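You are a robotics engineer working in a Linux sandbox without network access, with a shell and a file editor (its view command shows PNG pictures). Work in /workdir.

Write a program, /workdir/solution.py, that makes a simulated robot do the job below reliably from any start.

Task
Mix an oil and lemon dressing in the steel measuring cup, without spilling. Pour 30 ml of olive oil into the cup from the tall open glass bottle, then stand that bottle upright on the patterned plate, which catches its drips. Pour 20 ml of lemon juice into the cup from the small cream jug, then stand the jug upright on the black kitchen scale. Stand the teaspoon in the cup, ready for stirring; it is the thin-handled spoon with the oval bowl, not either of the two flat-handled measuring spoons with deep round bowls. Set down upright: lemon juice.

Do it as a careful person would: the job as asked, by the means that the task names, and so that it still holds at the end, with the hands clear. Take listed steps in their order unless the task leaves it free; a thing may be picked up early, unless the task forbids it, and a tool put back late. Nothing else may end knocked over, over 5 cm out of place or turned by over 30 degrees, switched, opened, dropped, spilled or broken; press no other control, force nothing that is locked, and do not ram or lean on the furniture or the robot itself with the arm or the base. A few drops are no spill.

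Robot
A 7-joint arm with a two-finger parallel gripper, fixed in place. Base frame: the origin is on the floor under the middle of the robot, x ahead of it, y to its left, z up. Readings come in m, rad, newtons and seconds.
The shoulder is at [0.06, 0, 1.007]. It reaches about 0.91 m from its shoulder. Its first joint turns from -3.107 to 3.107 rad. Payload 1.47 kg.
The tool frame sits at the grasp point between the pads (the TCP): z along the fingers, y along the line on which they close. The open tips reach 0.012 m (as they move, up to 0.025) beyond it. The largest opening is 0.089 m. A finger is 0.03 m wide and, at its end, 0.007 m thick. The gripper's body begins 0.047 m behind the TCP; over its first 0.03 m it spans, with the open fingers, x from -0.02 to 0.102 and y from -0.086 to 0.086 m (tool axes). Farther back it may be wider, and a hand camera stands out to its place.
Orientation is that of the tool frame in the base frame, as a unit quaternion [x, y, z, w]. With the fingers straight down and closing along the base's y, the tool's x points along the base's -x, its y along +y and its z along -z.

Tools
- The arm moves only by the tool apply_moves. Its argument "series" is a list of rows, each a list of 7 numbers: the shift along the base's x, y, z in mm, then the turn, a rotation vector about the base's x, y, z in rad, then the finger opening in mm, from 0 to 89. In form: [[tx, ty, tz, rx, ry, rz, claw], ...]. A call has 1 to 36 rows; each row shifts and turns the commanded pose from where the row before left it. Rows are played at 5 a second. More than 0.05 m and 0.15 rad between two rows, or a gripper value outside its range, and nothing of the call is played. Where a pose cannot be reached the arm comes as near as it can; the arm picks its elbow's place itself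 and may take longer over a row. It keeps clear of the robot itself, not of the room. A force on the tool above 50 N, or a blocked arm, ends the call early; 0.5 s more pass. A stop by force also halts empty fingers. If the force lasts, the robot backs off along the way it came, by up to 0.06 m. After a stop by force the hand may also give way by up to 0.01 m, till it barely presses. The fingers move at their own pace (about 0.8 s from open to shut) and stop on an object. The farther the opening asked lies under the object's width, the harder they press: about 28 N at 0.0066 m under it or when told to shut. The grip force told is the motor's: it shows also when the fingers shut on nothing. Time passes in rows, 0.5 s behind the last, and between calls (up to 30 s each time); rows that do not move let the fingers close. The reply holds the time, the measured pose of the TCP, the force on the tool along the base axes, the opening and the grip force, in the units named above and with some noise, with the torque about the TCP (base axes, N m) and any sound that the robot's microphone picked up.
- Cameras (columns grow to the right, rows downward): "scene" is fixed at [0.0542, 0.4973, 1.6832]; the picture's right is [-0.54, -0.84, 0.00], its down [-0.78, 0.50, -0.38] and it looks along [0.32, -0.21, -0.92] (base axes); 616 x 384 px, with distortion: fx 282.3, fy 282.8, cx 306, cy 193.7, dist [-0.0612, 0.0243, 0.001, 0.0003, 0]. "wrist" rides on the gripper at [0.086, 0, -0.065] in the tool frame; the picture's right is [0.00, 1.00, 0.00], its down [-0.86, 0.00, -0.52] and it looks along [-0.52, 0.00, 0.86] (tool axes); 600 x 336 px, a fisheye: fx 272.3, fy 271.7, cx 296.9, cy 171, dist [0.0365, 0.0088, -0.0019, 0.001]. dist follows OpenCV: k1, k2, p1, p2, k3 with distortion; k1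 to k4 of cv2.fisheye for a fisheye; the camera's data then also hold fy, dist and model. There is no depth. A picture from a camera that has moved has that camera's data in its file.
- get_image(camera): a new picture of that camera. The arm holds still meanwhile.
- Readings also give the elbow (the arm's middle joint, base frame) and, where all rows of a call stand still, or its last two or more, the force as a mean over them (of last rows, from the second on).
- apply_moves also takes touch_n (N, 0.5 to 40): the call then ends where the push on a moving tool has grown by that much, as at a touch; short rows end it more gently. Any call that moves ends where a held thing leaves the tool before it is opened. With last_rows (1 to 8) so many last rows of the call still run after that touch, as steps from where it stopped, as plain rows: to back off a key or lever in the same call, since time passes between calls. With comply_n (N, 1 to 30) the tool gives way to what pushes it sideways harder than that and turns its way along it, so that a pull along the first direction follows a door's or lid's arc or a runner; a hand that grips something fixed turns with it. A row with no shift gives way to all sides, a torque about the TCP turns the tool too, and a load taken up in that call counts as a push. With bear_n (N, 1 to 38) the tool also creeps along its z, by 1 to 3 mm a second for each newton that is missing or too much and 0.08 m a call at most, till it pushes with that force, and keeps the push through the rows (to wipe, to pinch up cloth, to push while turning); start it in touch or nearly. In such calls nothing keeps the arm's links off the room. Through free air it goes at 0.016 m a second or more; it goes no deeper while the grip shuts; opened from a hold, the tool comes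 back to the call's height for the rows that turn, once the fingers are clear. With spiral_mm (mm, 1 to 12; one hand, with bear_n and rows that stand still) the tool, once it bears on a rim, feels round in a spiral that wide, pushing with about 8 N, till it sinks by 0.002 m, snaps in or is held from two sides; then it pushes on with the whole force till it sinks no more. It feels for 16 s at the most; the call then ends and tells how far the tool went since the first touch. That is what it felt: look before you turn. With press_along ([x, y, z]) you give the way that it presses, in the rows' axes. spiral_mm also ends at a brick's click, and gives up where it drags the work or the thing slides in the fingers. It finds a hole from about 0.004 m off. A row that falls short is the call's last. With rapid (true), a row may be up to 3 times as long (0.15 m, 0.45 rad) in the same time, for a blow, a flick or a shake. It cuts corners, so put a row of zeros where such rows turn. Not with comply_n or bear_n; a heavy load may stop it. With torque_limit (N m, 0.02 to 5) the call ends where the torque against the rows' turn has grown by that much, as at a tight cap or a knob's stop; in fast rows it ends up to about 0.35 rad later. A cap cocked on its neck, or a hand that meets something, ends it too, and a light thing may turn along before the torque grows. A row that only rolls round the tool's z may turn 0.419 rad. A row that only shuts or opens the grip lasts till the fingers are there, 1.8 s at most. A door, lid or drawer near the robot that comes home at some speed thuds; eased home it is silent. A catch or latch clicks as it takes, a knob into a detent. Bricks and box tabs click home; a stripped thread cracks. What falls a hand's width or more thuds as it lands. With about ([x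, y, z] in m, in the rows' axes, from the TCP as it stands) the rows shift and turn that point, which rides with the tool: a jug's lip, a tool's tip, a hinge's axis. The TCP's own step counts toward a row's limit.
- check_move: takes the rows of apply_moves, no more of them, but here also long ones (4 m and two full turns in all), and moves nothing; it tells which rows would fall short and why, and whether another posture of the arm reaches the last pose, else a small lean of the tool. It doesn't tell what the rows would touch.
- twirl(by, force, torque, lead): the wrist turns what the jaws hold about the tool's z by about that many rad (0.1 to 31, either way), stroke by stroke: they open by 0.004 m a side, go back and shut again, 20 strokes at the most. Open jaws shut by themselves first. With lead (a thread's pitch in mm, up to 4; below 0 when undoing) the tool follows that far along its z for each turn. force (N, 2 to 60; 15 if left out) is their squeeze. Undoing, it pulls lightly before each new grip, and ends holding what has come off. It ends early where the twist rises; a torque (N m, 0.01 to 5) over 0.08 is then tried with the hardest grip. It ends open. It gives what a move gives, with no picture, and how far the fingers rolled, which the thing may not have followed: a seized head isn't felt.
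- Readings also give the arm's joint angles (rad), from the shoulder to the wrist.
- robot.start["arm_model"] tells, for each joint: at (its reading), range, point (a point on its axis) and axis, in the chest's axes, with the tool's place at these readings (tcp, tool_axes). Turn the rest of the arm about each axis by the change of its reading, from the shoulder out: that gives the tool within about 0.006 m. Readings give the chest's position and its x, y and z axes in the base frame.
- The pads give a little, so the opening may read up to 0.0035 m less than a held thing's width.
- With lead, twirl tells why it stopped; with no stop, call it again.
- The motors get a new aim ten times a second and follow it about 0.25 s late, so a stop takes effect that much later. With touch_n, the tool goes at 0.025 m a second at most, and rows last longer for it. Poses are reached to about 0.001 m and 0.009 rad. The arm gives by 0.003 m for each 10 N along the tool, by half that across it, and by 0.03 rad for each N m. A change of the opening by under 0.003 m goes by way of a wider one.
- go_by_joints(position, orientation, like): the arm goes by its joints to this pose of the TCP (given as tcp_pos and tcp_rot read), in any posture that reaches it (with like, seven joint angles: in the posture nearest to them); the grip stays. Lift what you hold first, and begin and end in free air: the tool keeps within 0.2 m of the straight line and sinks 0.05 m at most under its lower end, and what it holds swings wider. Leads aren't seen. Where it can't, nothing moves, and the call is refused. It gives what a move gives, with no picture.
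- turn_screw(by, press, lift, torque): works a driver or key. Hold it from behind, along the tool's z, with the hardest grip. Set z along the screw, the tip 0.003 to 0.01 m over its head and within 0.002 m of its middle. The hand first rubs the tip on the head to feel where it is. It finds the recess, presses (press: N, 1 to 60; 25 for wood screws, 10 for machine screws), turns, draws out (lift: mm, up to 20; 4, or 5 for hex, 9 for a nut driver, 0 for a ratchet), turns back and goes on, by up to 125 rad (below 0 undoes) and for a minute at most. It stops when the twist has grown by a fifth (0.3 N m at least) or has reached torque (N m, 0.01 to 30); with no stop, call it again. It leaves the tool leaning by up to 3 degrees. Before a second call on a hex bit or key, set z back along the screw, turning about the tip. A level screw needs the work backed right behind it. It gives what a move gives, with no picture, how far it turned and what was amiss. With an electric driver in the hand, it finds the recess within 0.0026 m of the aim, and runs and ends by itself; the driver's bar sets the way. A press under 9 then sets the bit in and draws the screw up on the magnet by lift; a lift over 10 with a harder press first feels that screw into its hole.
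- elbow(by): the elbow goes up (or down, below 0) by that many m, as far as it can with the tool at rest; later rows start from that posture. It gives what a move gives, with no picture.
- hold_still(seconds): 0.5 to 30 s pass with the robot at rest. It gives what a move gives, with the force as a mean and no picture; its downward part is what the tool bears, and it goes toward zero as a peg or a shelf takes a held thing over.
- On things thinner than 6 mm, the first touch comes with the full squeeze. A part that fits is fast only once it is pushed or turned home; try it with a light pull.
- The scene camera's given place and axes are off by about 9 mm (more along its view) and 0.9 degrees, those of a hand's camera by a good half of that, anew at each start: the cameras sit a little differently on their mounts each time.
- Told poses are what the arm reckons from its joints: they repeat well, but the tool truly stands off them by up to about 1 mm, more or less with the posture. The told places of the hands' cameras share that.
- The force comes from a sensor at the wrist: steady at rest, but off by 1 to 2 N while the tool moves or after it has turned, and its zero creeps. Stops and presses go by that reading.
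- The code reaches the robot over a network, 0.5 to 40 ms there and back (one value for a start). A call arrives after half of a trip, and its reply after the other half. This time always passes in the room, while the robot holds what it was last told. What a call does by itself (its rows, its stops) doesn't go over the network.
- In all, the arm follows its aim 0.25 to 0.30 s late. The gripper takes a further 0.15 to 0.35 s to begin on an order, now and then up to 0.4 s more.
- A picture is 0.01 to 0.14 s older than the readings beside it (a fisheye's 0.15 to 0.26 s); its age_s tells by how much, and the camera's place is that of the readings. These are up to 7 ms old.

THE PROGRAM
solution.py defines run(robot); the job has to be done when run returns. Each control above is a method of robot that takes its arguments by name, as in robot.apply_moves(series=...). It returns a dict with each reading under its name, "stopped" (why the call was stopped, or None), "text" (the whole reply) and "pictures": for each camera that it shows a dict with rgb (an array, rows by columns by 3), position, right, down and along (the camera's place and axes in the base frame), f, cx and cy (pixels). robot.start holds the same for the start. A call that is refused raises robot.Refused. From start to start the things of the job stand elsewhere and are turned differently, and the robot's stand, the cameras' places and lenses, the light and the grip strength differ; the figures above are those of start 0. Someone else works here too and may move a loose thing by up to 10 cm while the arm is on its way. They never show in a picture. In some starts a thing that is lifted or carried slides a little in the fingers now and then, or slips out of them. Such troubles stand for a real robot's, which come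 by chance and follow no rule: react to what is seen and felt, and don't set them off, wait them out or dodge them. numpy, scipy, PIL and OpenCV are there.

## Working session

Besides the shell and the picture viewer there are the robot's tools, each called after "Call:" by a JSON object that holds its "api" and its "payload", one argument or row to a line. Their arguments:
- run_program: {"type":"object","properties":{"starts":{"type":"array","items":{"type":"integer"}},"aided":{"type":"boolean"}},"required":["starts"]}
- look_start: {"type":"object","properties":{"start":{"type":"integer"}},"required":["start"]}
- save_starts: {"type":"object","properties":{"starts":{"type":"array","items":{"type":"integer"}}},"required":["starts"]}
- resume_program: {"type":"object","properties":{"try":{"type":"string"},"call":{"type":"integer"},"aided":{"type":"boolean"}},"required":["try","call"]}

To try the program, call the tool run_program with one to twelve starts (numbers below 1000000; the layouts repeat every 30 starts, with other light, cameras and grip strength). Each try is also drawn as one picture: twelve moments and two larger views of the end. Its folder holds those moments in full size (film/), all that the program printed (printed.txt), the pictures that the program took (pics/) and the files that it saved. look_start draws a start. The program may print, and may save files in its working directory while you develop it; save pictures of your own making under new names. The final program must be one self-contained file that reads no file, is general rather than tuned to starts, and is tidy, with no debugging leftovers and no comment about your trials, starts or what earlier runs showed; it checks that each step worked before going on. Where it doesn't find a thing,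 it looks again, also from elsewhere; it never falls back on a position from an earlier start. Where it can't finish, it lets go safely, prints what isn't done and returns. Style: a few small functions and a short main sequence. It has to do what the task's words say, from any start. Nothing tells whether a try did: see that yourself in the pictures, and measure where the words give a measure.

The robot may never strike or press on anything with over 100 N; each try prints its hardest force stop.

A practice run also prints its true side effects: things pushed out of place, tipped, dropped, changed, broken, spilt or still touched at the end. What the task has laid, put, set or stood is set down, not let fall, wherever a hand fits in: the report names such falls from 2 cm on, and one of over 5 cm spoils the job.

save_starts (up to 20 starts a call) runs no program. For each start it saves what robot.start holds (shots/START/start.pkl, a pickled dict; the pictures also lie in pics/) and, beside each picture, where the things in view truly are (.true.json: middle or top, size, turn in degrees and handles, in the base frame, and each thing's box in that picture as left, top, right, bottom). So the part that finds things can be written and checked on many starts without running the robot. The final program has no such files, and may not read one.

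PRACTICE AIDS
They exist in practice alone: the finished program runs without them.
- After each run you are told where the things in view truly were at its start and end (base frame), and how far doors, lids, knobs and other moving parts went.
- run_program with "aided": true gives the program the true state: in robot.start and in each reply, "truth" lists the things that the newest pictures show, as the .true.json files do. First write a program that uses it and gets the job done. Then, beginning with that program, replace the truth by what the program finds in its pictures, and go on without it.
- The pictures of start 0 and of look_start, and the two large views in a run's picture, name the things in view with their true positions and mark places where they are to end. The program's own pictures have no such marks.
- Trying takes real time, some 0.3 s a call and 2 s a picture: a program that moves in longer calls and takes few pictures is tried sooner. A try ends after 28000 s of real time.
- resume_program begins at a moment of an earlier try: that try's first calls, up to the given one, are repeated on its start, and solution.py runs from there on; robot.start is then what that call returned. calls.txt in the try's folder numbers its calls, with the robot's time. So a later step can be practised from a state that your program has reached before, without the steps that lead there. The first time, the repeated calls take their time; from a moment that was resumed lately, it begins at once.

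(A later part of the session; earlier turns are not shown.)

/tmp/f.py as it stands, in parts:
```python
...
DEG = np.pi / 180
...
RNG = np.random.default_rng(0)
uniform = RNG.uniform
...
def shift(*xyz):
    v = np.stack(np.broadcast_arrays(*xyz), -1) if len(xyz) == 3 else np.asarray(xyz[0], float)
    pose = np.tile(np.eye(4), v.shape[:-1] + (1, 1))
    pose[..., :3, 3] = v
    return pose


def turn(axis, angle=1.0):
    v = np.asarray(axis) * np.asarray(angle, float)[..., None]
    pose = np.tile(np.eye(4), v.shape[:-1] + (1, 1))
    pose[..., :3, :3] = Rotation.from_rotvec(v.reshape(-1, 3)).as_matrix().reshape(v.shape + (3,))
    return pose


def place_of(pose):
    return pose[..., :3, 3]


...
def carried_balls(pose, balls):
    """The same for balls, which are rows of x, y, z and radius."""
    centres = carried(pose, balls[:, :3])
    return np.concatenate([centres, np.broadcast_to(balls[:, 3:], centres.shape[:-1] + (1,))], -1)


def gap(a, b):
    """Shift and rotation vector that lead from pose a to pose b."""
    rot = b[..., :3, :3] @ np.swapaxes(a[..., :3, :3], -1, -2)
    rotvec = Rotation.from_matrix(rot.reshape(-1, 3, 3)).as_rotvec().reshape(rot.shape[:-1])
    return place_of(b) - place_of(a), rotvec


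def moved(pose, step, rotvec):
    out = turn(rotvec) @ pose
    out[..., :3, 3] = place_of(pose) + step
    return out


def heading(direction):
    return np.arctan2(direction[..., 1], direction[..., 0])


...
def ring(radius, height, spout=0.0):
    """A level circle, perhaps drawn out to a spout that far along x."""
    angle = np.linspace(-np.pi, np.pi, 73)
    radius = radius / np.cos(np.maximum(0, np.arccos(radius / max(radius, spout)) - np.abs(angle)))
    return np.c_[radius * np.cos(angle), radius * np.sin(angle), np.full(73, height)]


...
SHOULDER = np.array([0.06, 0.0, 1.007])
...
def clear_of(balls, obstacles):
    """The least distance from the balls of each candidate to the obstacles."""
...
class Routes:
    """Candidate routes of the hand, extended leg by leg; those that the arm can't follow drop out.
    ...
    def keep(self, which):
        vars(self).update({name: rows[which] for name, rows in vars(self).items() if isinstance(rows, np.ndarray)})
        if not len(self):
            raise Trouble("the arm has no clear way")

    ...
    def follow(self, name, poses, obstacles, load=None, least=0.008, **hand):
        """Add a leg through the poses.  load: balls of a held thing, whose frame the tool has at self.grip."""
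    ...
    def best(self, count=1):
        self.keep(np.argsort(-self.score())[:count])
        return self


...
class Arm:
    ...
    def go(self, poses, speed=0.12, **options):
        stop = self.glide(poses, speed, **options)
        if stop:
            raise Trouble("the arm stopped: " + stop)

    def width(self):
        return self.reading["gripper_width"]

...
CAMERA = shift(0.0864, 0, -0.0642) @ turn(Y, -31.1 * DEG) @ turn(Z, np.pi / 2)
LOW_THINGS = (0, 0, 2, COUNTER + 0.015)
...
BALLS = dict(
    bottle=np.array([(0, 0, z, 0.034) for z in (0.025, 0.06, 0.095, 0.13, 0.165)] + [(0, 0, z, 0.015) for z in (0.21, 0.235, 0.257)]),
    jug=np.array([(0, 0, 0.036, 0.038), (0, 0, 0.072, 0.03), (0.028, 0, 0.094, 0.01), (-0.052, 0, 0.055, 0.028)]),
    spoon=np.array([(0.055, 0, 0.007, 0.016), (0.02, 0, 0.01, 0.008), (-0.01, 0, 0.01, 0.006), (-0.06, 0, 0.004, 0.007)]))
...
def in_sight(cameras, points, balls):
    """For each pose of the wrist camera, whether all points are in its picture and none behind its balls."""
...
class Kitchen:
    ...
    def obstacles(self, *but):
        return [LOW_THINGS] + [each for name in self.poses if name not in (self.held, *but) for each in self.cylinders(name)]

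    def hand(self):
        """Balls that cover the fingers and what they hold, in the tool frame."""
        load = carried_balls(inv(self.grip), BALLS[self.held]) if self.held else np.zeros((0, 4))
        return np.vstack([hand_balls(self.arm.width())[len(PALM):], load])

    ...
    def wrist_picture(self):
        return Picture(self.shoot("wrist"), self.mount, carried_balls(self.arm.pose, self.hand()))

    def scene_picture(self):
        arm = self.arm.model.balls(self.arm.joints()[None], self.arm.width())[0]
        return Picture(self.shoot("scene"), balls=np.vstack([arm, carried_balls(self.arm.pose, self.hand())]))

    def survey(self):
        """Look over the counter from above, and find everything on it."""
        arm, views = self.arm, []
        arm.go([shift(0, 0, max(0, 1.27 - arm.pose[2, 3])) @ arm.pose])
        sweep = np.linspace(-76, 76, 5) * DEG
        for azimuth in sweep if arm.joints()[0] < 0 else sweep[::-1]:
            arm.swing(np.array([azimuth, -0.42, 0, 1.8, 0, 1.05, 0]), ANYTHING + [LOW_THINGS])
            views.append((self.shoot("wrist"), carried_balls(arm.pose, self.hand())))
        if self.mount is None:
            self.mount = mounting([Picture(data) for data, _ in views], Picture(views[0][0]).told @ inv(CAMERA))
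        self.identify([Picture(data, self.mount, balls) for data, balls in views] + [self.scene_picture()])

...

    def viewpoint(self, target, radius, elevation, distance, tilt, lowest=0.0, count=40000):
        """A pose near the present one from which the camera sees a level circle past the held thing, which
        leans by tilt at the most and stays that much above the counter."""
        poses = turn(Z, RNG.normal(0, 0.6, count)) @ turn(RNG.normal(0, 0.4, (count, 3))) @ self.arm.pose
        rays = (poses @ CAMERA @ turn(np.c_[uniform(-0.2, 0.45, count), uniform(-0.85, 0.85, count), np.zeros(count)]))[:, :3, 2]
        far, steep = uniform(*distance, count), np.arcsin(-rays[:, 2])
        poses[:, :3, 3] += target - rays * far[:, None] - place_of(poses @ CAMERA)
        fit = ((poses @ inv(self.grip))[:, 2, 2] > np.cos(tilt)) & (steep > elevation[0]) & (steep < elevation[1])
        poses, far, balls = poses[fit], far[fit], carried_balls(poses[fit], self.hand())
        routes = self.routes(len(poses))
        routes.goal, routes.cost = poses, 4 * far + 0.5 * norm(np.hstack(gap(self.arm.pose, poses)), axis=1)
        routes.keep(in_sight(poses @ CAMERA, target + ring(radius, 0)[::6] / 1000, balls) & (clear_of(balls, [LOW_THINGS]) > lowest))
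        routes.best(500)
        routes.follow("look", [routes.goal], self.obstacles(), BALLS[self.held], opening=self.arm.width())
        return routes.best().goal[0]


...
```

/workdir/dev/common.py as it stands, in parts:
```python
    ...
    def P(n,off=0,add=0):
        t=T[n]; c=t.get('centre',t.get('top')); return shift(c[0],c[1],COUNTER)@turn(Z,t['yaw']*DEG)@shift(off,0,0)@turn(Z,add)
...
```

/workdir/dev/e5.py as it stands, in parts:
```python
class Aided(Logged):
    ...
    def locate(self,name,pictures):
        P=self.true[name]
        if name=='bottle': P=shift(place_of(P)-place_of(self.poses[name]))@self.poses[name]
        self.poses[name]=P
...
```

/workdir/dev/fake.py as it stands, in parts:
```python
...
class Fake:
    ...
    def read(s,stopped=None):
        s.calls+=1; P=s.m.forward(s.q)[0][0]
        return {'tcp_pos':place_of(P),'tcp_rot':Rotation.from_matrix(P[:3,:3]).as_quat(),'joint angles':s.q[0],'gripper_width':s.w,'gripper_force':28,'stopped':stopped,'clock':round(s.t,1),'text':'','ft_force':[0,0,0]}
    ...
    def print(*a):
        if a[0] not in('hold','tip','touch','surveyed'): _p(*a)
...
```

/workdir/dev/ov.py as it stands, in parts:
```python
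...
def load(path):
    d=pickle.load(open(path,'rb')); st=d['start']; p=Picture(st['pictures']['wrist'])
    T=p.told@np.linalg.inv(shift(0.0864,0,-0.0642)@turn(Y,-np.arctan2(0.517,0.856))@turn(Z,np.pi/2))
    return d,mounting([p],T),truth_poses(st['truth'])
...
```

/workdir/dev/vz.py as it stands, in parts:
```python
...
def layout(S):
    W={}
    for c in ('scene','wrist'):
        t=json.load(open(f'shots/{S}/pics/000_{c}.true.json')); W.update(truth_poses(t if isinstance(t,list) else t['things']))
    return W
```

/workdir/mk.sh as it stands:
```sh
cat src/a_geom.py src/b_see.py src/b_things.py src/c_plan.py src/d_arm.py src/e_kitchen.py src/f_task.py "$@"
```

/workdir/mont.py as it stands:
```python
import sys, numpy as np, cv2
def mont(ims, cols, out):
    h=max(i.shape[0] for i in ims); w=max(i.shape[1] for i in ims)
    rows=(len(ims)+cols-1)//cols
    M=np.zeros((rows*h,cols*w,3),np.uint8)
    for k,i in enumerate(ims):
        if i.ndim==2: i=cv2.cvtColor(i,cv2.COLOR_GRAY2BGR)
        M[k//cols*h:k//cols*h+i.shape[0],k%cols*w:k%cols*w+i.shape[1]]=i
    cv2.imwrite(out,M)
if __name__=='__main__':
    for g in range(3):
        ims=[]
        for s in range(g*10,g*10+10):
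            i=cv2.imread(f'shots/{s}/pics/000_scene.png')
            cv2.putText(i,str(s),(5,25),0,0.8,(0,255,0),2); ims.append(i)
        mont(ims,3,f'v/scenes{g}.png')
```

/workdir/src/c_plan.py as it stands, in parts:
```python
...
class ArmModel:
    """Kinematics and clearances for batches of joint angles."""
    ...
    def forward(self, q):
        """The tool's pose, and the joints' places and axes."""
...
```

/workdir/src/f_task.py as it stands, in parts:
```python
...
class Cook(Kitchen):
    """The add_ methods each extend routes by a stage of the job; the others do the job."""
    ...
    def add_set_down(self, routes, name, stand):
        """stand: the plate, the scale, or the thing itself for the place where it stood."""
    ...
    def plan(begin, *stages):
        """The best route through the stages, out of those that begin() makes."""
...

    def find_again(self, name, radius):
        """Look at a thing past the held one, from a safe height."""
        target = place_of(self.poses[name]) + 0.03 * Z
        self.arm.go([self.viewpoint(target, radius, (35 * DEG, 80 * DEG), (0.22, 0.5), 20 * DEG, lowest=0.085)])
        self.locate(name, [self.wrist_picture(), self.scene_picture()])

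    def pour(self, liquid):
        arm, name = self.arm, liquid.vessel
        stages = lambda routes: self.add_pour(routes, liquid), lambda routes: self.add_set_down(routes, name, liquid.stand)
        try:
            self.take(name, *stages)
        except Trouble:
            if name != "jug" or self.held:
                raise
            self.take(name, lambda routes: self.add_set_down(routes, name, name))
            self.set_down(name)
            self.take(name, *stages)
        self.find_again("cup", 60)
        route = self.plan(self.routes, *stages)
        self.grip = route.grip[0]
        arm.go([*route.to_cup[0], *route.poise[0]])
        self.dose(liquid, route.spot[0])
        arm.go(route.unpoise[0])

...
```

```bash
cd /workdir; cat dev/log.py dev/e5.py dev/fake.py dev/vz.py
```

```text
import pickle, traceback
np.set_printoptions(precision=4, suppress=True, linewidth=170)
def truth_poses(truth):
    T={x['name']:x for x in truth}; out={}
    for key,n,off,add in (('bottle','olive oil bottle',0,0),('cup','steel measuring cup',0.015,0),('jug','lemon juice jug',-0.019,np.pi),('plate','salad plate',0,0),('scale','kitchen scale pan',0,np.pi/2),('spoon','teaspoon',0,0),('salt','salt dish',0,0)):
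        if n in T:
            t=T[n]; c=t.get('centre',t.get('top')); z=t['foot_top_z'][0] if 'foot_top_z' in t and key!='scale' else COUNTER
            out[key]=shift(c[0],c[1],z)@turn(Z,t['yaw']*DEG)@shift(off,0,0)@turn(Z,add)
    if 'kitchen scale' in T and 'scale' not in out:
        t=T['kitchen scale']; out['scale']=shift(*t['centre'][:2],COUNTER)@turn(Z,t['yaw']*DEG+np.pi/2)@shift(0.018,0,0)
    return out
class Logged(Cook):
    def __init__(self,robot):
        super().__init__(robot); self.log=[]; self.true=truth_poses(robot.start.get('truth') or [])
    def shoot(self,camera):
        time.sleep(0.4)
        r=self.arm.robot.get_image(camera=camera); p=r['pictures'][camera]
        new=truth_poses(r.get('truth') or [])
        for n,P in new.items():
            if n in self.true and n!=self.held and norm(place_of(P)-place_of(self.true[n]))>0.004: print('  truth moved',n,place_of(P)-place_of(self.true[n]),'t',self.arm.reading['clock'])
        self.true.update(new)
        tag='/'.join(f.name for f in traceback.extract_stack()[:-1] if f.filename==traceback.extract_stack()[-1].filename and f.name not in('run','<lambda>','<module>','wrist_picture','scene_picture'))
        self.log.append(dict({k:v for k,v in p.items() if k!='rgb'},sum=int(p['rgb'].sum()),cam=camera,tag=tag,truth=r.get('truth'),true=dict(self.true),poses=dict(self.poses),held=self.held,grip=self.grip,hand=self.hand(),pose=self.arm.pose,mount=self.mount,read={k:v for k,v in self.arm.reading.items() if k not in('pictures','truth','arm_model')}))
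        return p
    def save(self): pickle.dump(self.log,open('log.pkl','wb'))
class Aided(Logged):
    def identify(self,pictures):
        old=self.poses.get('bottle'); self.poses=dict(self.true); sc=self.poses['scale']; self.poses['bowl']=sc@shift(-0.203,-0.47,0); self.poses.setdefault('salt',sc@shift(0,-0.24,0))
    def locate(self,name,pictures):
        P=self.true[name]
        if name=='bottle': P=shift(place_of(P)-place_of(self.poses[name]))@self.poses[name]
        self.poses[name]=P
    def check_hold(self):
        self.shoot('wrist'); print('hold',self.held,self.arm.width(),self.arm.reading['gripper_force'],[ (t['centre'],t['yaw'],t['tilt']) for t in self.log[-1]['truth'] if self.held in t['name'] and 'meas' not in t['name']],place_of(self.arm.measured()@inv(self.grip)))
    def dose(self,liquid,spot):
        arm=self.arm
        look=self.viewpoint(place_of(self.poses['cup'])+0.04*Z,44,(54*DEG,64*DEG),(0.11,0.22),(liquid.poised+4)*DEG)
        home=arm.pose; arm.go([look]); self.shoot('wrist'); time.sleep(1); self.shoot('wrist')
        for a in (84.5,85.3,85.7,85.3) if liquid.vessel=='bottle' else (64,67,69,71):
            spot=shift((place_of(self.true['cup'])-place_of(spot))*(1,1,0))@spot
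            print('tip',a,self.tip(liquid,spot,a),arm.width(),arm.reading['clock']); arm.go([look]); self.shoot('wrist')
        arm.go([home])
def run(robot):
    c=Aided(robot)
    oil=Liquid('bottle','plate',30,(0.015,0,0.268),0.27,62,83.5,7.4,31,89)
    juice=Liquid('jug','scale',20,(0.033,0,0.1),0.085,45,65,4,4,82)
    try:
        for L in (oil,juice):
            c.survey(); print('surveyed',c.arm.reading['clock']); c.pour(L); c.set_down(L.stand); print('done',L.vessel,c.arm.reading['clock'])
        c.survey(); c.stand_spoon(); c.survey()
    except Exception: print(traceback.format_exc()[-1200:]); print(c.arm.reading['text'][-900:]); c.shoot('wrist'); c.shoot('scene')
    finally: c.save()
# kinematic stand-in for the robot, to try the planning offline
import json,sys
class Fake:
    class Refused(Exception): pass
    def __init__(s,S):
        s.start=pickle.load(open(f'shots/{S}/start.pkl','rb')); s.m=ArmModel(s.start); s.q=np.array([s.start['joint angles']]); s.pose=s.m.forward(s.q)[0][0]; s.t=0; s.w=0.089; s.calls=0; s.pics=0
        T=[]
        for c in ('scene','wrist'):
            t=json.load(open(f'shots/{S}/pics/000_{c}.true.json')); T+=t if isinstance(t,list) else t['things']
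        s.start['truth']=T; s.cook=None
    def read(s,stopped=None):
        s.calls+=1; P=s.m.forward(s.q)[0][0]
        return {'tcp_pos':place_of(P),'tcp_rot':Rotation.from_matrix(P[:3,:3]).as_quat(),'joint angles':s.q[0],'gripper_width':s.w,'gripper_force':28,'stopped':stopped,'clock':round(s.t,1),'text':'','ft_force':[0,0,0]}
    def apply_moves(s,series,touch_n=None):
        assert 1<=len(series)<=36
        for r in series:
            r=np.array(r); assert norm(r[:3])<=50 and norm(r[3:6])<=0.15,r
            s.pose=moved(s.pose,r[:3]/1000,r[3:6]); s.q,e=s.m.reach(s.q,s.pose[None],3); s.t+=0.2
        s.w=r[6]/1000
        if s.w==0:
            c=s.cook; n=c.held or min(WIDTHS,key=lambda n:norm((place_of(c.poses[n])-place_of(s.pose))[:2])); s.w=WIDTHS[n]
        s.t+=0.5
        return s.read('the force on the tool changed' if touch_n==3 else None)
    def go_by_joints(s,position,orientation,like):
        s.t+=0.5+np.abs(s.q-like).max()/0.7; s.q=np.array([like]); s.pose=s.m.forward(s.q)[0][0]; return s.read()
    def hold_still(s,seconds): s.t+=seconds+0.5; return s.read()
    def get_image(s,camera):
        s.pics+=1; c=s.cook
        if c.held: c.true[c.held]=None
        else:
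            for n,P in c.true.items():
                if P is None: c.true[n]=c.poses[n]
        return {'pictures':{camera:s.start['pictures'][camera]},'truth':[]}
if __name__=='__main__':
    time.sleep=lambda t:None
    Aided.wrist_picture=lambda s:s.shoot('wrist'); Aided.scene_picture=lambda s:s.shoot('scene'); Picture=lambda *a,**k:None
    Aided.save=lambda s:None
    init=Aided.__init__
    def ini(s,r): init(s,r); r.cook=s; s.mount=np.eye(4)
    Aided.__init__=ini
    pl=Cook.plan
    def plan(*a):
        t=time.time()
        try: r=pl(*a)
        except Trouble: print('   PLAN FAIL',traceback.extract_stack()[-2].name); raise
        if hasattr(r,'first_grip'): G=r.first_grip[0]; print('   plan %.1fs room %.3f free %.2f cost %.2f'%(time.time()-t,r.room[0],r.freedom[0],r.cost[0]),'tool z',G[:3,2].round(2),'x',G[:3,0].round(1))
        return r
    Cook.plan=staticmethod(plan)
    _p=print
    def print(*a):
        if a[0] not in('hold','tip','touch','surveyed'): _p(*a)
    for S in sys.argv[1:]:
        f=Fake(S); t=time.time(); print('START',S); run(f); print('END',S,'robot %.0f s, %d calls, %d pics, cpu %.0f'%(f.t,f.calls,f.pics,time.time()-t))
import sys,pickle,json,glob,time; sys.path[:0]=['.','dev']
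for f in ('a_geom','b_see','b_things','c_plan'):
    try: exec(open(f'src/{f}.py').read())
    except FileNotFoundError: pass
from mont import mont
np.set_printoptions(precision=4,suppress=True,linewidth=170)
def tool_of(r): return shift(r['tcp_pos'])@turn(Rotation.from_quat(r['tcp_rot']).as_rotvec())
def overlay(p,items,k=1,gain=1.0,centre=None,half=70):
    im=np.clip(p.data['rgb'][...,::-1]*gain,0,255).astype('u1'); o=0
    if centre is not None:
        c=p.pixel(np.array(centre)); u,v=int(np.clip(c.real,-100,700)),int(np.clip(c.imag,-100,480)); im=cv2.copyMakeBorder(im,300,300,300,300,0)[v-half+300:v+half+300,u-half+300:u+half+300]; o=(u-half)+1j*(v-half)
    im=cv2.resize(im,None,fx=k,fy=k,interpolation=cv2.INTER_CUBIC)
    for sh,pose,col in items:
        P,D,ok=sh.edges(pose[None],p.position,1)
        for z in (p.pixel(P[ok])-o+0.5+0.5j)*k-0.5-0.5j:
            if abs(z)<1e4: cv2.circle(im,(int(round(z.real)),int(round(z.imag))),1 if k>1.5 else 0,col,-1)
    return im
def truth_poses(truth):
    T={x['name']:x for x in truth}; out={}
    for key,n,off,add in (('bottle','olive oil bottle',0,0),('cup','steel measuring cup',0.015,0),('jug','lemon juice jug',-0.019,np.pi),('plate','salad plate',0,0),('scale','kitchen scale pan',0,np.pi/2),('spoon','teaspoon',0,0),('salt','salt dish',0,0),('big','big measuring spoon',0,0),('small','small measuring spoon',0,0)):
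        if n in T:
            t=T[n]; c=t.get('centre',t.get('top')); z=t['foot_top_z'][0] if 'foot_top_z' in t and key!='scale' else COUNTER
            out[key]=shift(c[0],c[1],z)@turn(Z,t['yaw']*DEG)@shift(off,0,0)@turn(Z,add)
    if 'kitchen scale' in T and 'scale' not in out:
        t=T['kitchen scale']; out['scale']=shift(*t['centre'][:2],COUNTER)@turn(Z,t['yaw']*DEG+np.pi/2)@shift(0.018,0,0)
    return out
def layout(S):
    W={}
    for c in ('scene','wrist'):
        t=json.load(open(f'shots/{S}/pics/000_{c}.true.json')); W.update(truth_poses(t if isinstance(t,list) else t['things']))
    return W
```

```bash
cd /workdir; python3 - <<'E'
import re
s=open('src/e_kitchen.py').read()
old='''    def survey(self):
        """Look over the counter from above, and find everything on it."""
        arm, views = self.arm, []
        arm.go([shift(0, 0, max(0, 1.27 - arm.pose[2, 3])) @ arm.pose])
'''
new='''    def rise(self):
        """Take the empty hand up above everything, drawing it in as far as its reach needs."""
        routes, pose = self.routes(60), self.arm.pose
        routes.cost = np.linspace(0, 0.5, 60)
        step = routes.cost[:, None] * (SHOULDER - place_of(pose)) * (1, 1, 0) + Z * max(0, 1.27 - pose[2, 3])
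        routes.follow("up", [shift(step * (0.2, 0.2, 0.5)) @ pose, shift(step) @ pose], self.obstacles(), least=-0.005)
        self.arm.go(routes.best().up[0], 0.16)

    def survey(self):
        """Look over the counter from above, and find everything on it."""
        arm, views = self.arm, []
        self.rise()
'''
assert old in s
open('src/e_kitchen.py','w').write(s.replace(old,new))
E
sh mk.sh dev/log.py dev/e5.py dev/fake.py > /tmp/f.py
(OMP_NUM_THREADS=1 python3 /tmp/f.py 0 1 2 3 4 5 6 7 8 9 10 11 12 13 14 > /tmp/fa.txt 2>&1 &) ; OMP_NUM_THREADS=1 timeout 570 python3 /tmp/f.py 15 16 17 18 19 20 21 22 23 24 25 26 27 29 > /tmp/fb.txt 2>&1; cat /tmp/fa.txt /tmp/fb.txt | grep -v "^done"
```

```text
START 15
   plan 3.8s room 0.020 free 0.43 cost 0.38 tool z [ 0.39  0.91 -0.15] x [0.1 0.1 1. ]
0, in run
    c.survey(); print('surveyed',c.arm.reading['clock']); c.pour(L); c.set_down(L.stand); print('done',L.vessel,c.arm.reading['clock'])
                                                                     ~~~~~~~~~~^^^^^^^^^
  File "/tmp/f.py", line 762, in set_down
    self.find_again(stand, 100)
    ~~~~~~~~~~~~~~~^^^^^^^^^^^^
  File "/tmp/f.py", line 727, in find_again
    self.arm.go([self.viewpoint(target, radius, (35 * DEG, 80 * DEG), (0.22, 0.5), 20 * DEG, lowest=0.085)])
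                 ~~~~~~~~~~~~~~^^^^^^^^^^^^^^^^^^^^^^^^^^^^^^^^^^^^^^^^^^^^^^^^^^^^^^^^^^^^^^^^^^^^^^^^^^^
  File "/tmp/f.py", line 589, in viewpoint
    routes.follow("look", [routes.goal], self.obstacles(), BALLS[self.held], opening=self.arm.width())
    ~~~~~~~~~~~~~^^^^^^^^^^^^^^^^^^^^^^^^^^^^^^^^^^^^^^^^^^^^^^^^^^^^^^^^^^^^^^^^^^^^^^^^^^^^^^^^^^^^^
  File "/tmp/f.py", line 376, in follow
    self.keep((error < 2e-3) & (swing < allowed) & (self.room > least) & (self.freedom > 0.08))
    ~~~~~~~~~^^^^^^^^^^^^^^^^^^^^^^^^^^^^^^^^^^^^^^^^^^^^^^^^^^^^^^^^^^^^^^^^^^^^^^^^^^^^^^^^^^
  File "/tmp/f.py", line 347, in keep
    raise Trouble("the arm has no clear way")
Trouble: the arm has no clear way


END 15 robot 82 s, 46 calls, 18 pics, cpu 8
START 16
   plan 3.2s room 0.020 free 0.81 cost 0.39 tool z [-0.75 -0.64 -0.12] x [-0.1 -0.1  1. ]
   plan 4.0s room 0.024 free 0.61 cost 0.68 tool z [ 0.76  0.03 -0.65] x [0.7 0.  0.8]
   plan 1.9s room 0.019 free 0.61 cost 0.74 tool z [-0.09 -0.15 -0.98] x [ 1.  -0.  -0.1]
END 16 robot 239 s, 130 calls, 59 pics, cpu 28
START 17
   plan 3.1s room 0.020 free 0.46 cost 0.35 tool z [ 0.09  0.99 -0.09] x [0.  0.1 1. ]
   plan 3.3s room 0.013 free 0.53 cost 0.37 tool z [ 0.49 -0.   -0.87] x [ 0.9 -0.   0.5]
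   plan 2.1s room 0.019 free 0.80 cost 0.19 tool z [ 0.01  0.01 -1.  ] x [ 1. -0.  0.]
END 17 robot 235 s, 128 calls, 59 pics, cpu 28
START 18
   plan 2.4s room 0.020 free 0.66 cost 0.42 tool z [ 0.48  0.87 -0.11] x [0.1 0.1 1. ]
   plan 3.1s room 0.018 free 0.55 cost 0.91 tool z [ 0.73  0.13 -0.67] x [0.7 0.1 0.7]
   plan 2.1s room 0.020 free 0.53 cost 0.21 tool z [-0.03 -0.01 -1.  ] x [ 1. -0. -0.]
END 18 robot 246 s, 132 calls, 59 pics, cpu 23
START 19
   plan 2.4s room 0.020 free 0.50 cost 0.45 tool z [-0.58  0.79 -0.19] x [-0.1  0.2  1. ]
   plan 2.9s room 0.021 free 0.74 cost 1.04 tool z [ 0.76 -0.07 -0.65] x [ 0.6 -0.1  0.8]
   plan 2.5s room 0.020 free 0.68 cost 0.14 tool z [-0.02  0.   -1.  ] x [ 1.  0. -0.]
END 19 robot 235 s, 126 calls, 59 pics, cpu 24
START 20
   plan 2.8s room 0.017 free 0.67 cost 0.35 tool z [ 0.99  0.04 -0.1 ] x [0.1 0.  1. ]
   plan 3.3s room 0.022 free 0.50 cost 0.72 tool z [ 0.65 -0.02 -0.76] x [ 0.8 -0.   0.7]
   plan 2.5s room 0.020 free 0.62 cost 0.17 tool z [-0.02  0.01 -1.  ] x [ 1.  0. -0.]
END 20 robot 233 s, 127 calls, 59 pics, cpu 26
START 21
   plan 3.0s room 0.020 free 0.61 cost 0.36 tool z [ 0.91 -0.41 -0.03] x [ 0. -0.  1.]
   plan 4.0s room 0.022 free 0.62 cost 0.70 tool z [ 0.6  -0.06 -0.8 ] x [ 0.8 -0.1  0.6]
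   plan 2.3s room 0.019 free 0.83 cost 0.18 tool z [ 0.  0. -1.] x [ 1. -0.  0.]
END 21 robot 242 s, 130 calls, 59 pics, cpu 29
START 22
   plan 3.2s room 0.019 free 0.45 cost 0.44 tool z [-0.94 -0.29 -0.2 ] x [-0.2 -0.1  1. ]
0, in run
    c.survey(); print('surveyed',c.arm.reading['clock']); c.pour(L); c.set_down(L.stand); print('done',L.vessel,c.arm.reading['clock'])
                                                                     ~~~~~~~~~~^^^^^^^^^
  File "/tmp/f.py", line 762, in set_down
    self.find_again(stand, 100)
    ~~~~~~~~~~~~~~~^^^^^^^^^^^^
  File "/tmp/f.py", line 727, in find_again
    self.arm.go([self.viewpoint(target, radius, (35 * DEG, 80 * DEG), (0.22, 0.5), 20 * DEG, lowest=0.085)])
                 ~~~~~~~~~~~~~~^^^^^^^^^^^^^^^^^^^^^^^^^^^^^^^^^^^^^^^^^^^^^^^^^^^^^^^^^^^^^^^^^^^^^^^^^^^
  File "/tmp/f.py", line 589, in viewpoint
    routes.follow("look", [routes.goal], self.obstacles(), BALLS[self.held], opening=self.arm.width())
    ~~~~~~~~~~~~~^^^^^^^^^^^^^^^^^^^^^^^^^^^^^^^^^^^^^^^^^^^^^^^^^^^^^^^^^^^^^^^^^^^^^^^^^^^^^^^^^^^^^
  File "/tmp/f.py", line 376, in follow
    self.keep((error < 2e-3) & (swing < allowed) & (self.room > least) & (self.freedom > 0.08))
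    ~~~~~~~~~^^^^^^^^^^^^^^^^^^^^^^^^^^^^^^^^^^^^^^^^^^^^^^^^^^^^^^^^^^^^^^^^^^^^^^^^^^^^^^^^^^
  File "/tmp/f.py", line 347, in keep
    raise Trouble("the arm has no clear way")
Trouble: the arm has no clear way


END 22 robot 84 s, 45 calls, 18 pics, cpu 9
START 23
   plan 3.0s room 0.017 free 0.67 cost 0.30 tool z [ 0.95 -0.27 -0.16] x [ 0.1 -0.   1. ]
   plan 3.8s room 0.024 free 0.71 cost 0.73 tool z [ 0.43 -0.03 -0.9 ] x [ 0.9 -0.1  0.4]
   plan 2.5s room 0.020 free 0.91 cost 0.15 tool z [-0.01  0.01 -1.  ] x [ 1.  0. -0.]
END 23 robot 242 s, 131 calls, 59 pics, cpu 28
START 24
   plan 2.8s room 0.019 free 0.42 cost 0.35 tool z [ 0.51 -0.86 -0.  ] x [ 0. -0.  1.]
   plan 3.6s room 0.014 free 0.66 cost 0.45 tool z [ 0.68  0.01 -0.74] x [0.7 0.  0.7]
   plan 2.8s room 0.019 free 0.49 cost 0.17 tool z [ 0.03 -0.   -1.  ] x [1. 0. 0.]
END 24 robot 233 s, 126 calls, 59 pics, cpu 27
START 25
   plan 3.1s room 0.018 free 0.76 cost 0.34 tool z [-0.55  0.82 -0.19] x [-0.1  0.2  1. ]
   plan 4.0s room 0.020 free 0.78 cost 0.51 tool z [ 0.41  0.02 -0.91] x [0.9 0.  0.4]
   plan 2.7s room 0.018 free 0.76 cost 0.25 tool z [ 0.08  0.   -1.  ] x [ 1.  -0.   0.1]
END 25 robot 240 s, 130 calls, 59 pics, cpu 29
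START 26
   plan 2.7s room 0.020 free 0.51 cost 0.35 tool z [ 0.36 -0.92 -0.17] x [ 0.1 -0.2  1. ]
   plan 3.4s room 0.026 free 0.78 cost 0.65 tool z [ 0.5   0.   -0.87] x [0.9 0.  0.5]
   plan 1.8s room 0.011 free 0.41 cost 0.74 tool z [-0.24  0.08 -0.97] x [ 1.   0.  -0.2]
END 26 robot 243 s, 131 calls, 59 pics, cpu 24
START 27
   plan 2.6s room 0.017 free 0.71 cost 0.27 tool z [ 0.86  0.5  -0.1 ] x [0.1 0.1 1. ]
   plan 3.6s room 0.020 free 0.41 cost 0.66 tool z [ 0.45  0.01 -0.9 ] x [0.9 0.  0.4]
   PLAN FAIL take
Traceback (most recent call last):
  File "/tmp/f.py", line 841, in run
    c.survey(); c.stand_spoon(); c.survey()
                ~~~~~~~~~~~~~^^
  File "/tmp/f.py", line 778, in stand_spoon
    self.take("spoon", self.add_spoon_in_cup)
    ~~~~~~~~~^^^^^^^^^^^^^^^^^^^^^^^^^^^^^^^^
  File "/tmp/f.py", line 704, in take
    route = self.plan(anywhere, *stages)
  File "/tmp/f.py", line 887, in plan
    try: r=pl(*a)
           ~~^^^^
  File "/tmp/f.py", line 694, in plan
    raise Trouble("the arm has no clear way")
Trouble: the arm has no clear way


END 27 robot 199 s, 105 calls, 48 pics, cpu 20
START 29
   plan 2.7s room 0.020 free 0.59 cost 0.42 tool z [-0.44 -0.88 -0.2 ] x [-0.1 -0.2  1. ]
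   plan 3.5s room 0.016 free 0.63 cost 0.46 tool z [ 0.74 -0.02 -0.67] x [ 0.7 -0.   0.7]
   plan 2.4s room 0.020 free 0.79 cost 0.14 tool z [-0.01 -0.01 -1.  ] x [ 1. -0. -0.]
END 29 robot 235 s, 126 calls, 59 pics, cpu 26
```

```bash
cd /workdir; grep -v "^done" /tmp/fa.txt | grep -v "^ *~\|^$" | cut -c1-150 | grep -v "File\|self\.\|routes\.\|raise"
```

```text
START 0
   plan 3.6s room 0.020 free 0.61 cost 0.48 tool z [ 0.98  0.09 -0.18] x [0.2 0.  1. ]
   plan 4.4s room 0.025 free 0.73 cost 0.69 tool z [ 0.45  0.01 -0.89] x [0.9 0.  0.5]
   plan 2.4s room 0.019 free 0.44 cost 0.17 tool z [ 0.01  0.01 -1.  ] x [ 1. -0.  0.]
END 0 robot 237 s, 127 calls, 59 pics, cpu 32
START 1
   plan 3.2s room 0.018 free 0.73 cost 0.28 tool z [-0.94  0.32 -0.08] x [-0.1  0.   1. ]
   plan 3.9s room 0.023 free 0.42 cost 0.53 tool z [ 0.29  0.01 -0.96] x [1.  0.  0.3]
   plan 2.6s room 0.019 free 0.46 cost 0.17 tool z [ 0.01 -0.01 -1.  ] x [1. 0. 0.]
END 1 robot 239 s, 131 calls, 59 pics, cpu 30
START 2
   plan 2.3s room 0.020 free 0.81 cost 0.35 tool z [-0.74 -0.67 -0.05] x [-0. -0.  1.]
   plan 3.1s room 0.025 free 0.42 cost 0.76 tool z [ 0.42  0.01 -0.91] x [0.9 0.  0.4]
   plan 1.9s room 0.019 free 0.65 cost 0.17 tool z [ 0.    0.01 -1.  ] x [ 1. -0.  0.]
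END 2 robot 232 s, 127 calls, 59 pics, cpu 23
START 3
   plan 2.4s room 0.020 free 0.46 cost 0.43 tool z [-0.93  0.37 -0.02] x [-0.  0.  1.]
   plan 3.1s room 0.027 free 0.69 cost 0.73 tool z [ 0.71 -0.01 -0.7 ] x [ 0.7 -0.   0.7]
   plan 2.3s room 0.019 free 0.91 cost 0.14 tool z [ 0.02 -0.   -1.  ] x [1. 0. 0.]
END 3 robot 239 s, 127 calls, 59 pics, cpu 23
START 4
   plan 2.8s room 0.019 free 0.67 cost 0.38 tool z [ 0.5  -0.85 -0.2 ] x [ 0.1 -0.2  1. ]
   plan 3.6s room 0.020 free 0.70 cost 0.49 tool z [ 0.65  0.01 -0.76] x [0.8 0.  0.7]
   plan 1.9s room 0.020 free 0.54 cost 0.48 tool z [-0.06  0.08 -1.  ] x [ 1.   0.  -0.1]
END 4 robot 234 s, 125 calls, 59 pics, cpu 23
START 5
   plan 2.8s room 0.020 free 0.43 cost 0.36 tool z [-0.82  0.55 -0.17] x [-0.1  0.1  1. ]
   plan 3.8s room 0.024 free 0.46 cost 0.67 tool z [ 0.68 -0.02 -0.73] x [ 0.7 -0.   0.7]
   plan 2.2s room 0.010 free 0.63 cost 1.27 tool z [-0.38  0.01 -0.92] x [-0.9 -0.   0.4]
Traceback (most recent call last):
Trouble: the arm has no clear way
END 5 robot 225 s, 118 calls, 55 pics, cpu 28
START 6
   plan 3.1s room 0.017 free 0.57 cost 0.31 tool z [ 0.92  0.34 -0.2 ] x [0.2 0.1 1. ]
   plan 4.1s room 0.027 free 0.47 cost 0.88 tool z [ 0.58  0.02 -0.82] x [0.8 0.  0.6]
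   plan 2.6s room 0.020 free 0.74 cost 0.18 tool z [-0.02  0.01 -1.  ] x [ 1.  0. -0.]
END 6 robot 236 s, 128 calls, 59 pics, cpu 29
START 7
   plan 3.4s room 0.019 free 0.63 cost 0.28 tool z [ 0.96  0.2  -0.21] x [0.2 0.  1. ]
   plan 3.6s room 0.016 free 0.57 cost 0.45 tool z [ 0.76  0.01 -0.65] x [0.7 0.  0.8]
   plan 1.8s room 0.020 free 0.57 cost 0.27 tool z [-0.03  0.03 -1.  ] x [ 1.  0. -0.]
END 7 robot 252 s, 136 calls, 59 pics, cpu 25
START 8
   plan 3.1s room 0.013 free 0.50 cost 0.30 tool z [ 0.69 -0.72 -0.02] x [ 0. -0.  1.]
   plan 3.2s room 0.012 free 0.81 cost 0.61 tool z [ 0.67 -0.18 -0.72] x [ 0.7 -0.2  0.7]
   plan 2.8s room 0.020 free 0.72 cost 0.17 tool z [-0.01  0.02 -1.  ] x [ 1.  0. -0.]
END 8 robot 232 s, 124 calls, 59 pics, cpu 27
START 9
   plan 2.8s room 0.017 free 0.75 cost 0.29 tool z [-0.26 -0.95 -0.16] x [-0.  -0.2  1. ]
   plan 3.5s room 0.022 free 0.69 cost 0.61 tool z [ 0.66 -0.01 -0.75] x [ 0.8 -0.   0.7]
   plan 2.4s room 0.019 free 0.42 cost 0.18 tool z [ 0.04  0.01 -1.  ] x [ 1. -0.  0.]
END 9 robot 241 s, 130 calls, 59 pics, cpu 28
START 10
   plan 2.5s room 0.019 free 0.50 cost 0.36 tool z [-0.81 -0.55 -0.19] x [-0.2 -0.1  1. ]
0, in run
    c.survey(); print('surveyed',c.arm.reading['clock']); c.pour(L); c.set_down(L.stand); print('done',L.vessel,c.arm.reading['clock'])
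Trouble: the arm has no clear way
END 10 robot 80 s, 42 calls, 18 pics, cpu 7
START 11
   plan 2.6s room 0.020 free 0.50 cost 0.49 tool z [-0.74  0.65 -0.18] x [-0.1  0.1  1. ]
   plan 3.1s room 0.024 free 0.64 cost 1.23 tool z [ 0.36  0.08 -0.93] x [0.9 0.2 0.4]
   plan 2.1s room 0.008 free 0.75 cost 0.83 tool z [ 0.01 -0.23 -0.97] x [1. 0. 0.]
END 11 robot 228 s, 125 calls, 59 pics, cpu 26
START 12
   plan 3.1s room 0.020 free 0.58 cost 0.38 tool z [-0.7  -0.71 -0.09] x [-0.1 -0.1  1. ]
   plan 3.5s room 0.023 free 0.38 cost 0.81 tool z [ 0.59 -0.02 -0.81] x [ 0.8 -0.   0.6]
   plan 1.7s room 0.020 free 0.45 cost 0.48 tool z [-0.05  0.08 -1.  ] x [ 1.   0.  -0.1]
END 12 robot 236 s, 125 calls, 59 pics, cpu 24
START 13
   plan 3.0s room 0.020 free 0.43 cost 0.42 tool z [ 0.8  -0.6  -0.02] x [ 0. -0.  1.]
   PLAN FAIL take
   plan 1.7s room 0.028 free 0.40 cost 0.15 tool z [-0.31 -0.   -0.95] x [-1.  -0.   0.3]
   plan 3.8s room 0.027 free 0.51 cost 0.83 tool z [ 0.69 -0.01 -0.73] x [ 0.7 -0.   0.7]
   plan 2.2s room 0.019 free 1.00 cost 0.15 tool z [ 0.01 -0.   -1.  ] x [1. 0. 0.]
END 13 robot 264 s, 136 calls, 63 pics, cpu 43
START 14
   plan 3.0s room 0.020 free 0.65 cost 0.43 tool z [ 0.98  0.05 -0.19] x [0.2 0.  1. ]
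   plan 4.1s room 0.027 free 0.54 cost 0.77 tool z [ 0.48  0.03 -0.88] x [0.9 0.1 0.5]
   plan 2.6s room 0.020 free 0.95 cost 0.21 tool z [-0.05 -0.01 -1.  ] x [ 1. -0. -0.]
END 14 robot 231 s, 126 calls, 59 pics, cpu 30
```

```bash
cd /workdir; python3 - <<'E'
s=open('src/e_kitchen.py').read()
i=s.index('    def viewpoint(')
s=s[:i]+'''    def viewpoints(self, target, radius, elevation, distance, tilt, lowest=0.0, count=40000):
        """Routes to poses from which the camera sees a level circle past the held thing, which leans by tilt
        at the most and stays that much above the counter."""
        begin = self.arm.pose
        swing = heading(target - SHOULDER) - heading(place_of(begin) - SHOULDER)
        poses = turn(Z, RNG.normal(swing * uniform(0, 1, count), 0.6)) @ turn(RNG.normal(0, 0.4, (count, 3))) @ begin
        rays = (poses @ CAMERA @ turn(np.c_[uniform(-0.2, 0.45, count), uniform(-0.85, 0.85, count), np.zeros(count)]))[:, :3, 2]
        far, steep = uniform(*distance, count), np.arcsin(-rays[:, 2])
        poses[:, :3, 3] += target - rays * far[:, None] - place_of(poses @ CAMERA)
        fit = ((poses @ inv(self.grip))[:, 2, 2] > np.cos(tilt)) & (steep > elevation[0]) & (steep < elevation[1])
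        poses, far, balls = poses[fit], far[fit], carried_balls(poses[fit], self.hand())
        routes = self.routes(len(poses))
        step, rotvec = gap(begin, poses)
        bow = norm(step, axis=1, keepdims=True) * uniform(0, 0.8, (len(poses), 1))
        routes.via = moved(begin, step / 2 + bow * (place_of(begin) + step / 2 - SHOULDER), rotvec / 2)
        routes.goal, routes.cost = poses, 4 * far + bow[:, 0] + 0.5 * norm(np.hstack([step, rotvec]), axis=1)
        routes.keep(in_sight(poses @ CAMERA, target + ring(radius, 0)[::6] / 1000, balls) & (clear_of(balls, [LOW_THINGS]) > lowest))
        routes.best(700)
        routes.follow("look", [routes.via, routes.goal], self.obstacles(), BALLS[self.held], opening=self.arm.width())
        return routes
'''
open('src/e_kitchen.py','w').write(s)
s=open('src/f_task.py').read()
old=s[s.index('    def find_again('):s.index('    def pour(')]
new='''    def find_again(self, name, radius, *later):
        """Look at a thing past the held one, from a safe height."""
        target, grip = place_of(self.poses[name]) + 0.03 * Z, self.grip
        route = self.plan(lambda: self.viewpoints(target, radius, (35 * DEG, 80 * DEG), (0.22, 0.5), 20 * DEG, lowest=0.085), *later)
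        self.arm.go(route.look[0])
        self.locate(name, [self.wrist_picture(), self.scene_picture()])

'''
s=s.replace(old,new)
s=s.replace('''        self.find_again("cup", 60)
        route = self.plan(self.routes, *stages)''','''        self.find_again("cup", 60, *stages)
        route = self.plan(self.routes, *stages)''')
s=s.replace('''            self.find_again(stand, 100)''','''            self.find_again(stand, 100, lambda routes: self.add_set_down(routes, name, stand))''')
s=s.replace('''self.find_again("cup", 60)
''','''self.find_again("cup", 60, self.add_spoon_in_cup)
''')
open('src/f_task.py','w').write(s)
s=open('dev/e5.py').read()
s=s.replace("look=self.viewpoint(place_of(self.poses['cup'])+0.04*Z,44,(54*DEG,64*DEG),(0.11,0.22),(liquid.poised+4)*DEG)","look=self.viewpoints(place_of(self.poses['cup'])+0.04*Z,44,(54*DEG,64*DEG),(0.11,0.22),(liquid.poised+4)*DEG).best().goal[0]")
open('dev/e5.py','w').write(s)
s=open('dev/fake.py').read()
s=s.replace("""        except Trouble: print('   PLAN FAIL',traceback.extract_stack()[-2].name); raise""","""        except Trouble: print('   PLAN FAIL',traceback.extract_stack()[-2].name,LEGS[-12:]); raise""")
s=s.replace("    pl=Cook.plan\n","""    pl=Cook.plan; LEGS=[]; fo=Routes.follow
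    def follow(s,name,*a,**k):
        LEGS.append((name,len(s))); fo(s,name,*a,**k)
    Routes.follow=follow
""")
open('dev/fake.py','w').write(s)
E
sh mk.sh dev/log.py dev/e5.py dev/fake.py > /tmp/f.py
(OMP_NUM_THREADS=1 python3 /tmp/f.py 10 15 22 > /tmp/fa.txt 2>&1 &) ; OMP_NUM_THREADS=1 timeout 570 python3 /tmp/f.py 5 27 11 > /tmp/fb.txt 2>&1; sleep 15; cat /tmp/fa.txt /tmp/fb.txt | grep -v "^done"| grep -v "^ *~\|^$" | cut -c1-350 | grep -v "File\|self\.\|routes\.\|raise"
python3 - <<'E'
exec(open('/workdir/dev/vz.py').read())
for S in (5,27,11):
    print(S,{k:(place_of(P)[:2].round(3).tolist(),round(heading(P[:3,0])/DEG)) for k,P in layout(S).items()})
E
```

```text
START 10
   plan 3.6s room 0.020 free 0.65 cost 0.53 tool z [-0.97 -0.18 -0.16] x [-0.2 -0.   1. ]
   plan 4.2s room 0.019 free 0.77 cost 0.52 tool z [ 0.75 -0.01 -0.67] x [ 0.7 -0.   0.7]
   plan 1.8s room 0.011 free 0.53 cost 1.11 tool z [ 0.11 -0.24 -0.96] x [1.  0.  0.1]
END 10 robot 239 s, 125 calls, 59 pics, cpu 44
START 15
   plan 3.5s room 0.020 free 0.59 cost 0.39 tool z [ 0.42  0.9  -0.12] x [0.1 0.1 1. ]
   plan 3.5s room 0.027 free 0.53 cost 0.88 tool z [ 0.57 -0.03 -0.82] x [ 0.8 -0.   0.6]
   plan 2.2s room 0.018 free 0.58 cost 0.74 tool z [ 0.07 -0.16 -0.99] x [1.  0.  0.1]
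END 15 robot 237 s, 124 calls, 59 pics, cpu 36
START 22
   plan 3.1s room 0.020 free 0.58 cost 0.42 tool z [ 0.97 -0.19 -0.14] x [ 0.1 -0.   1. ]
   plan 3.8s room 0.026 free 0.52 cost 0.79 tool z [ 0.38 -0.01 -0.92] x [ 0.9 -0.   0.4]
   PLAN FAIL take [('look', 700), ('to_rest', 1500), ('leave', 357), ('to_rest', 1500), ('leave', 311), ('up', 60), ('before', 711), ('grasp', 704), ('before', 730), ('grasp', 719), ('before', 699), ('grasp', 684)]
Traceback (most recent call last):
Trouble: the arm has no clear way
END 22 robot 191 s, 102 calls, 48 pics, cpu 36
START 5
   plan 3.7s room 0.020 free 0.64 cost 0.47 tool z [-0.9   0.44 -0.05] x [-0.  0.  1.]
   plan 4.9s room 0.027 free 0.51 cost 0.85 tool z [ 0.63  0.03 -0.78] x [0.8 0.  0.6]
Traceback (most recent call last):
Trouble: the arm stopped: fell short
END 5 robot 179 s, 94 calls, 41 pics, cpu 34
START 27
   plan 3.3s room 0.020 free 0.61 cost 0.45 tool z [ 0.98  0.17 -0.05] x [0.1 0.  1. ]
   plan 4.1s room 0.020 free 0.32 cost 0.70 tool z [ 0.32  0.   -0.95] x [0.9 0.  0.3]
   PLAN FAIL take [('look', 700), ('to_rest', 1500), ('leave', 481), ('to_rest', 1500), ('leave', 632), ('up', 60), ('before', 855), ('grasp', 840), ('before', 879), ('grasp', 866), ('before', 918), ('grasp', 906)]
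Traceback (most recent call last):
Trouble: the arm has no clear way
END 27 robot 196 s, 103 calls, 48 pics, cpu 36
START 11
   plan 3.3s room 0.018 free 0.54 cost 0.30 tool z [-0.88  0.43 -0.2 ] x [-0.2  0.1  1. ]
   plan 3.8s room 0.024 free 0.64 cost 1.22 tool z [ 0.39  0.2  -0.9 ] x [0.8 0.4 0.4]
   plan 2.2s room 0.008 free 0.55 cost 0.81 tool z [-0.04 -0.21 -0.98] x [ 1. -0. -0.]
END 11 robot 240 s, 132 calls, 59 pics, cpu 45
5 {'bottle': ([0.496, 0.112], -66), 'cup': ([0.295, 0.279], -93), 'jug': ([0.052, 0.392], 135), 'plate': ([0.277, 0.566], -45), 'scale': ([0.597, 0.644], 45), 'spoon': ([0.628, 0.448], -139), 'big': ([0.41, 0.389], -45), 'small': ([0.452, 0.432], -45)}
27 {'bottle': ([0.431, -0.246], 49), 'cup': ([0.348, -0.103], 6), 'jug': ([0.304, 0.324], -113), 'plate': ([0.594, 0.224], 7), 'scale': ([0.773, 0.0], 0), 'spoon': ([0.693, -0.234], -103), 'big': ([0.46, -0.048], -90), 'small': ([0.52, -0.047], -90)}
11 {'bottle': ([0.504, 0.025], -71), 'cup': ([0.352, 0.119], -94), 'jug': ([0.019, 0.564], -31), 'plate': ([0.28, 0.635], -145), 'scale': ([0.586, 0.586], 45), 'spoon': ([0.649, 0.268], 74)}
```

```bash
cd /workdir; python3 - <<'E'
exec(open('/workdir/dev/vz.py').read())
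st=pickle.load(open('shots/0/start.pkl','rb')); m=ArmModel(st)
q=np.zeros((60,7)); q[:,3]=np.linspace(2.2,3.2,60); P,pts,ax=m.forward(q)
d=norm(pts[:,4]-SHOULDER,axis=1); print(q[d.argmax(),3],d.max(),m.low,m.high); print(np.c_[q[::5,3],d[::5]])
t=json.load(open('shots/27/pics/000_scene.true.json')); t=t if isinstance(t,list) else t['things']
for x in t: print({k:v for k,v in x.items() if k not in('box',)})
E
```

```text
2.2 0.40532261298650046 [-3.0543 -2.0246 -3.0543 -0.0524 -3.0543 -1.6581 -3.0543] [3.0543 2.0595 3.0543 3.1591 3.0543 3.1067 3.0543]
[[2.2    0.4053]
 [2.2847 0.3837]
 [2.3695 0.3614]
 [2.4542 0.3386]
 [2.539  0.3151]
 [2.6237 0.2912]
 [2.7085 0.2669]
 [2.7932 0.2421]
 [2.878  0.2171]
 [2.9627 0.192 ]
 [3.0475 0.1668]
 [3.1322 0.1417]]
{'name': 'olive oil bottle', 'centre': [0.431, -0.246, 1.034], 'size': [0.064, 0.064, 0.268], 'yaw': 49.0, 'tilt': 0, 'foot_top_z': [0.9, 1.168]}
{'name': 'steel measuring cup', 'centre': [0.333, -0.105, 0.932], 'size': [0.117, 0.084, 0.065], 'yaw': 6.0, 'tilt': 0, 'foot_top_z': [0.9, 0.965]}
{'name': 'salad plate', 'centre': [0.594, 0.224, 0.911], 'size': [0.23, 0.226, 0.021], 'yaw': 7.0, 'tilt': 0, 'foot_top_z': [0.9, 0.921]}
{'name': 'lemon juice jug', 'centre': [0.311, 0.341, 0.95], 'size': [0.115, 0.075, 0.1], 'yaw': 67.0, 'tilt': 0, 'foot_top_z': [0.9, 1.0], 'handles': [[0.332, 0.39, 0.964]]}
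{'name': 'kitchen scale pan', 'top': [0.773, 0.0, 0.918], 'size': [0.146, 0.14], 'yaw': -90.0}
{'name': 'teaspoon', 'centre': [0.693, -0.234, 0.907], 'size': [0.14, 0.029, 0.014], 'yaw': -103.0, 'tilt': 0, 'foot_top_z': [0.9, 0.914], 'handles': [[0.697, -0.215, 0.907]]}
{'name': 'big measuring spoon', 'centre': [0.46, -0.048, 0.909], 'size': [0.15, 0.043, 0.018], 'yaw': -90.0, 'tilt': 0, 'foot_top_z': [0.9, 0.918]}
{'name': 'small measuring spoon', 'centre': [0.52, -0.047, 0.906], 'size': [0.138, 0.03, 0.013], 'yaw': -90.0, 'tilt': 0, 'foot_top_z': [0.9, 0.913]}
{'name': 'kitchen scale tare button', 'centre': [0.669, -0.055, 0.919], 'handles': [[0.669, -0.055, 0.921]], 'moves': 'slides', 'axis': [0.0, 0.0, -1.0], 'now': -0.0, 'shut_open': [0.0, 0.002]}
```

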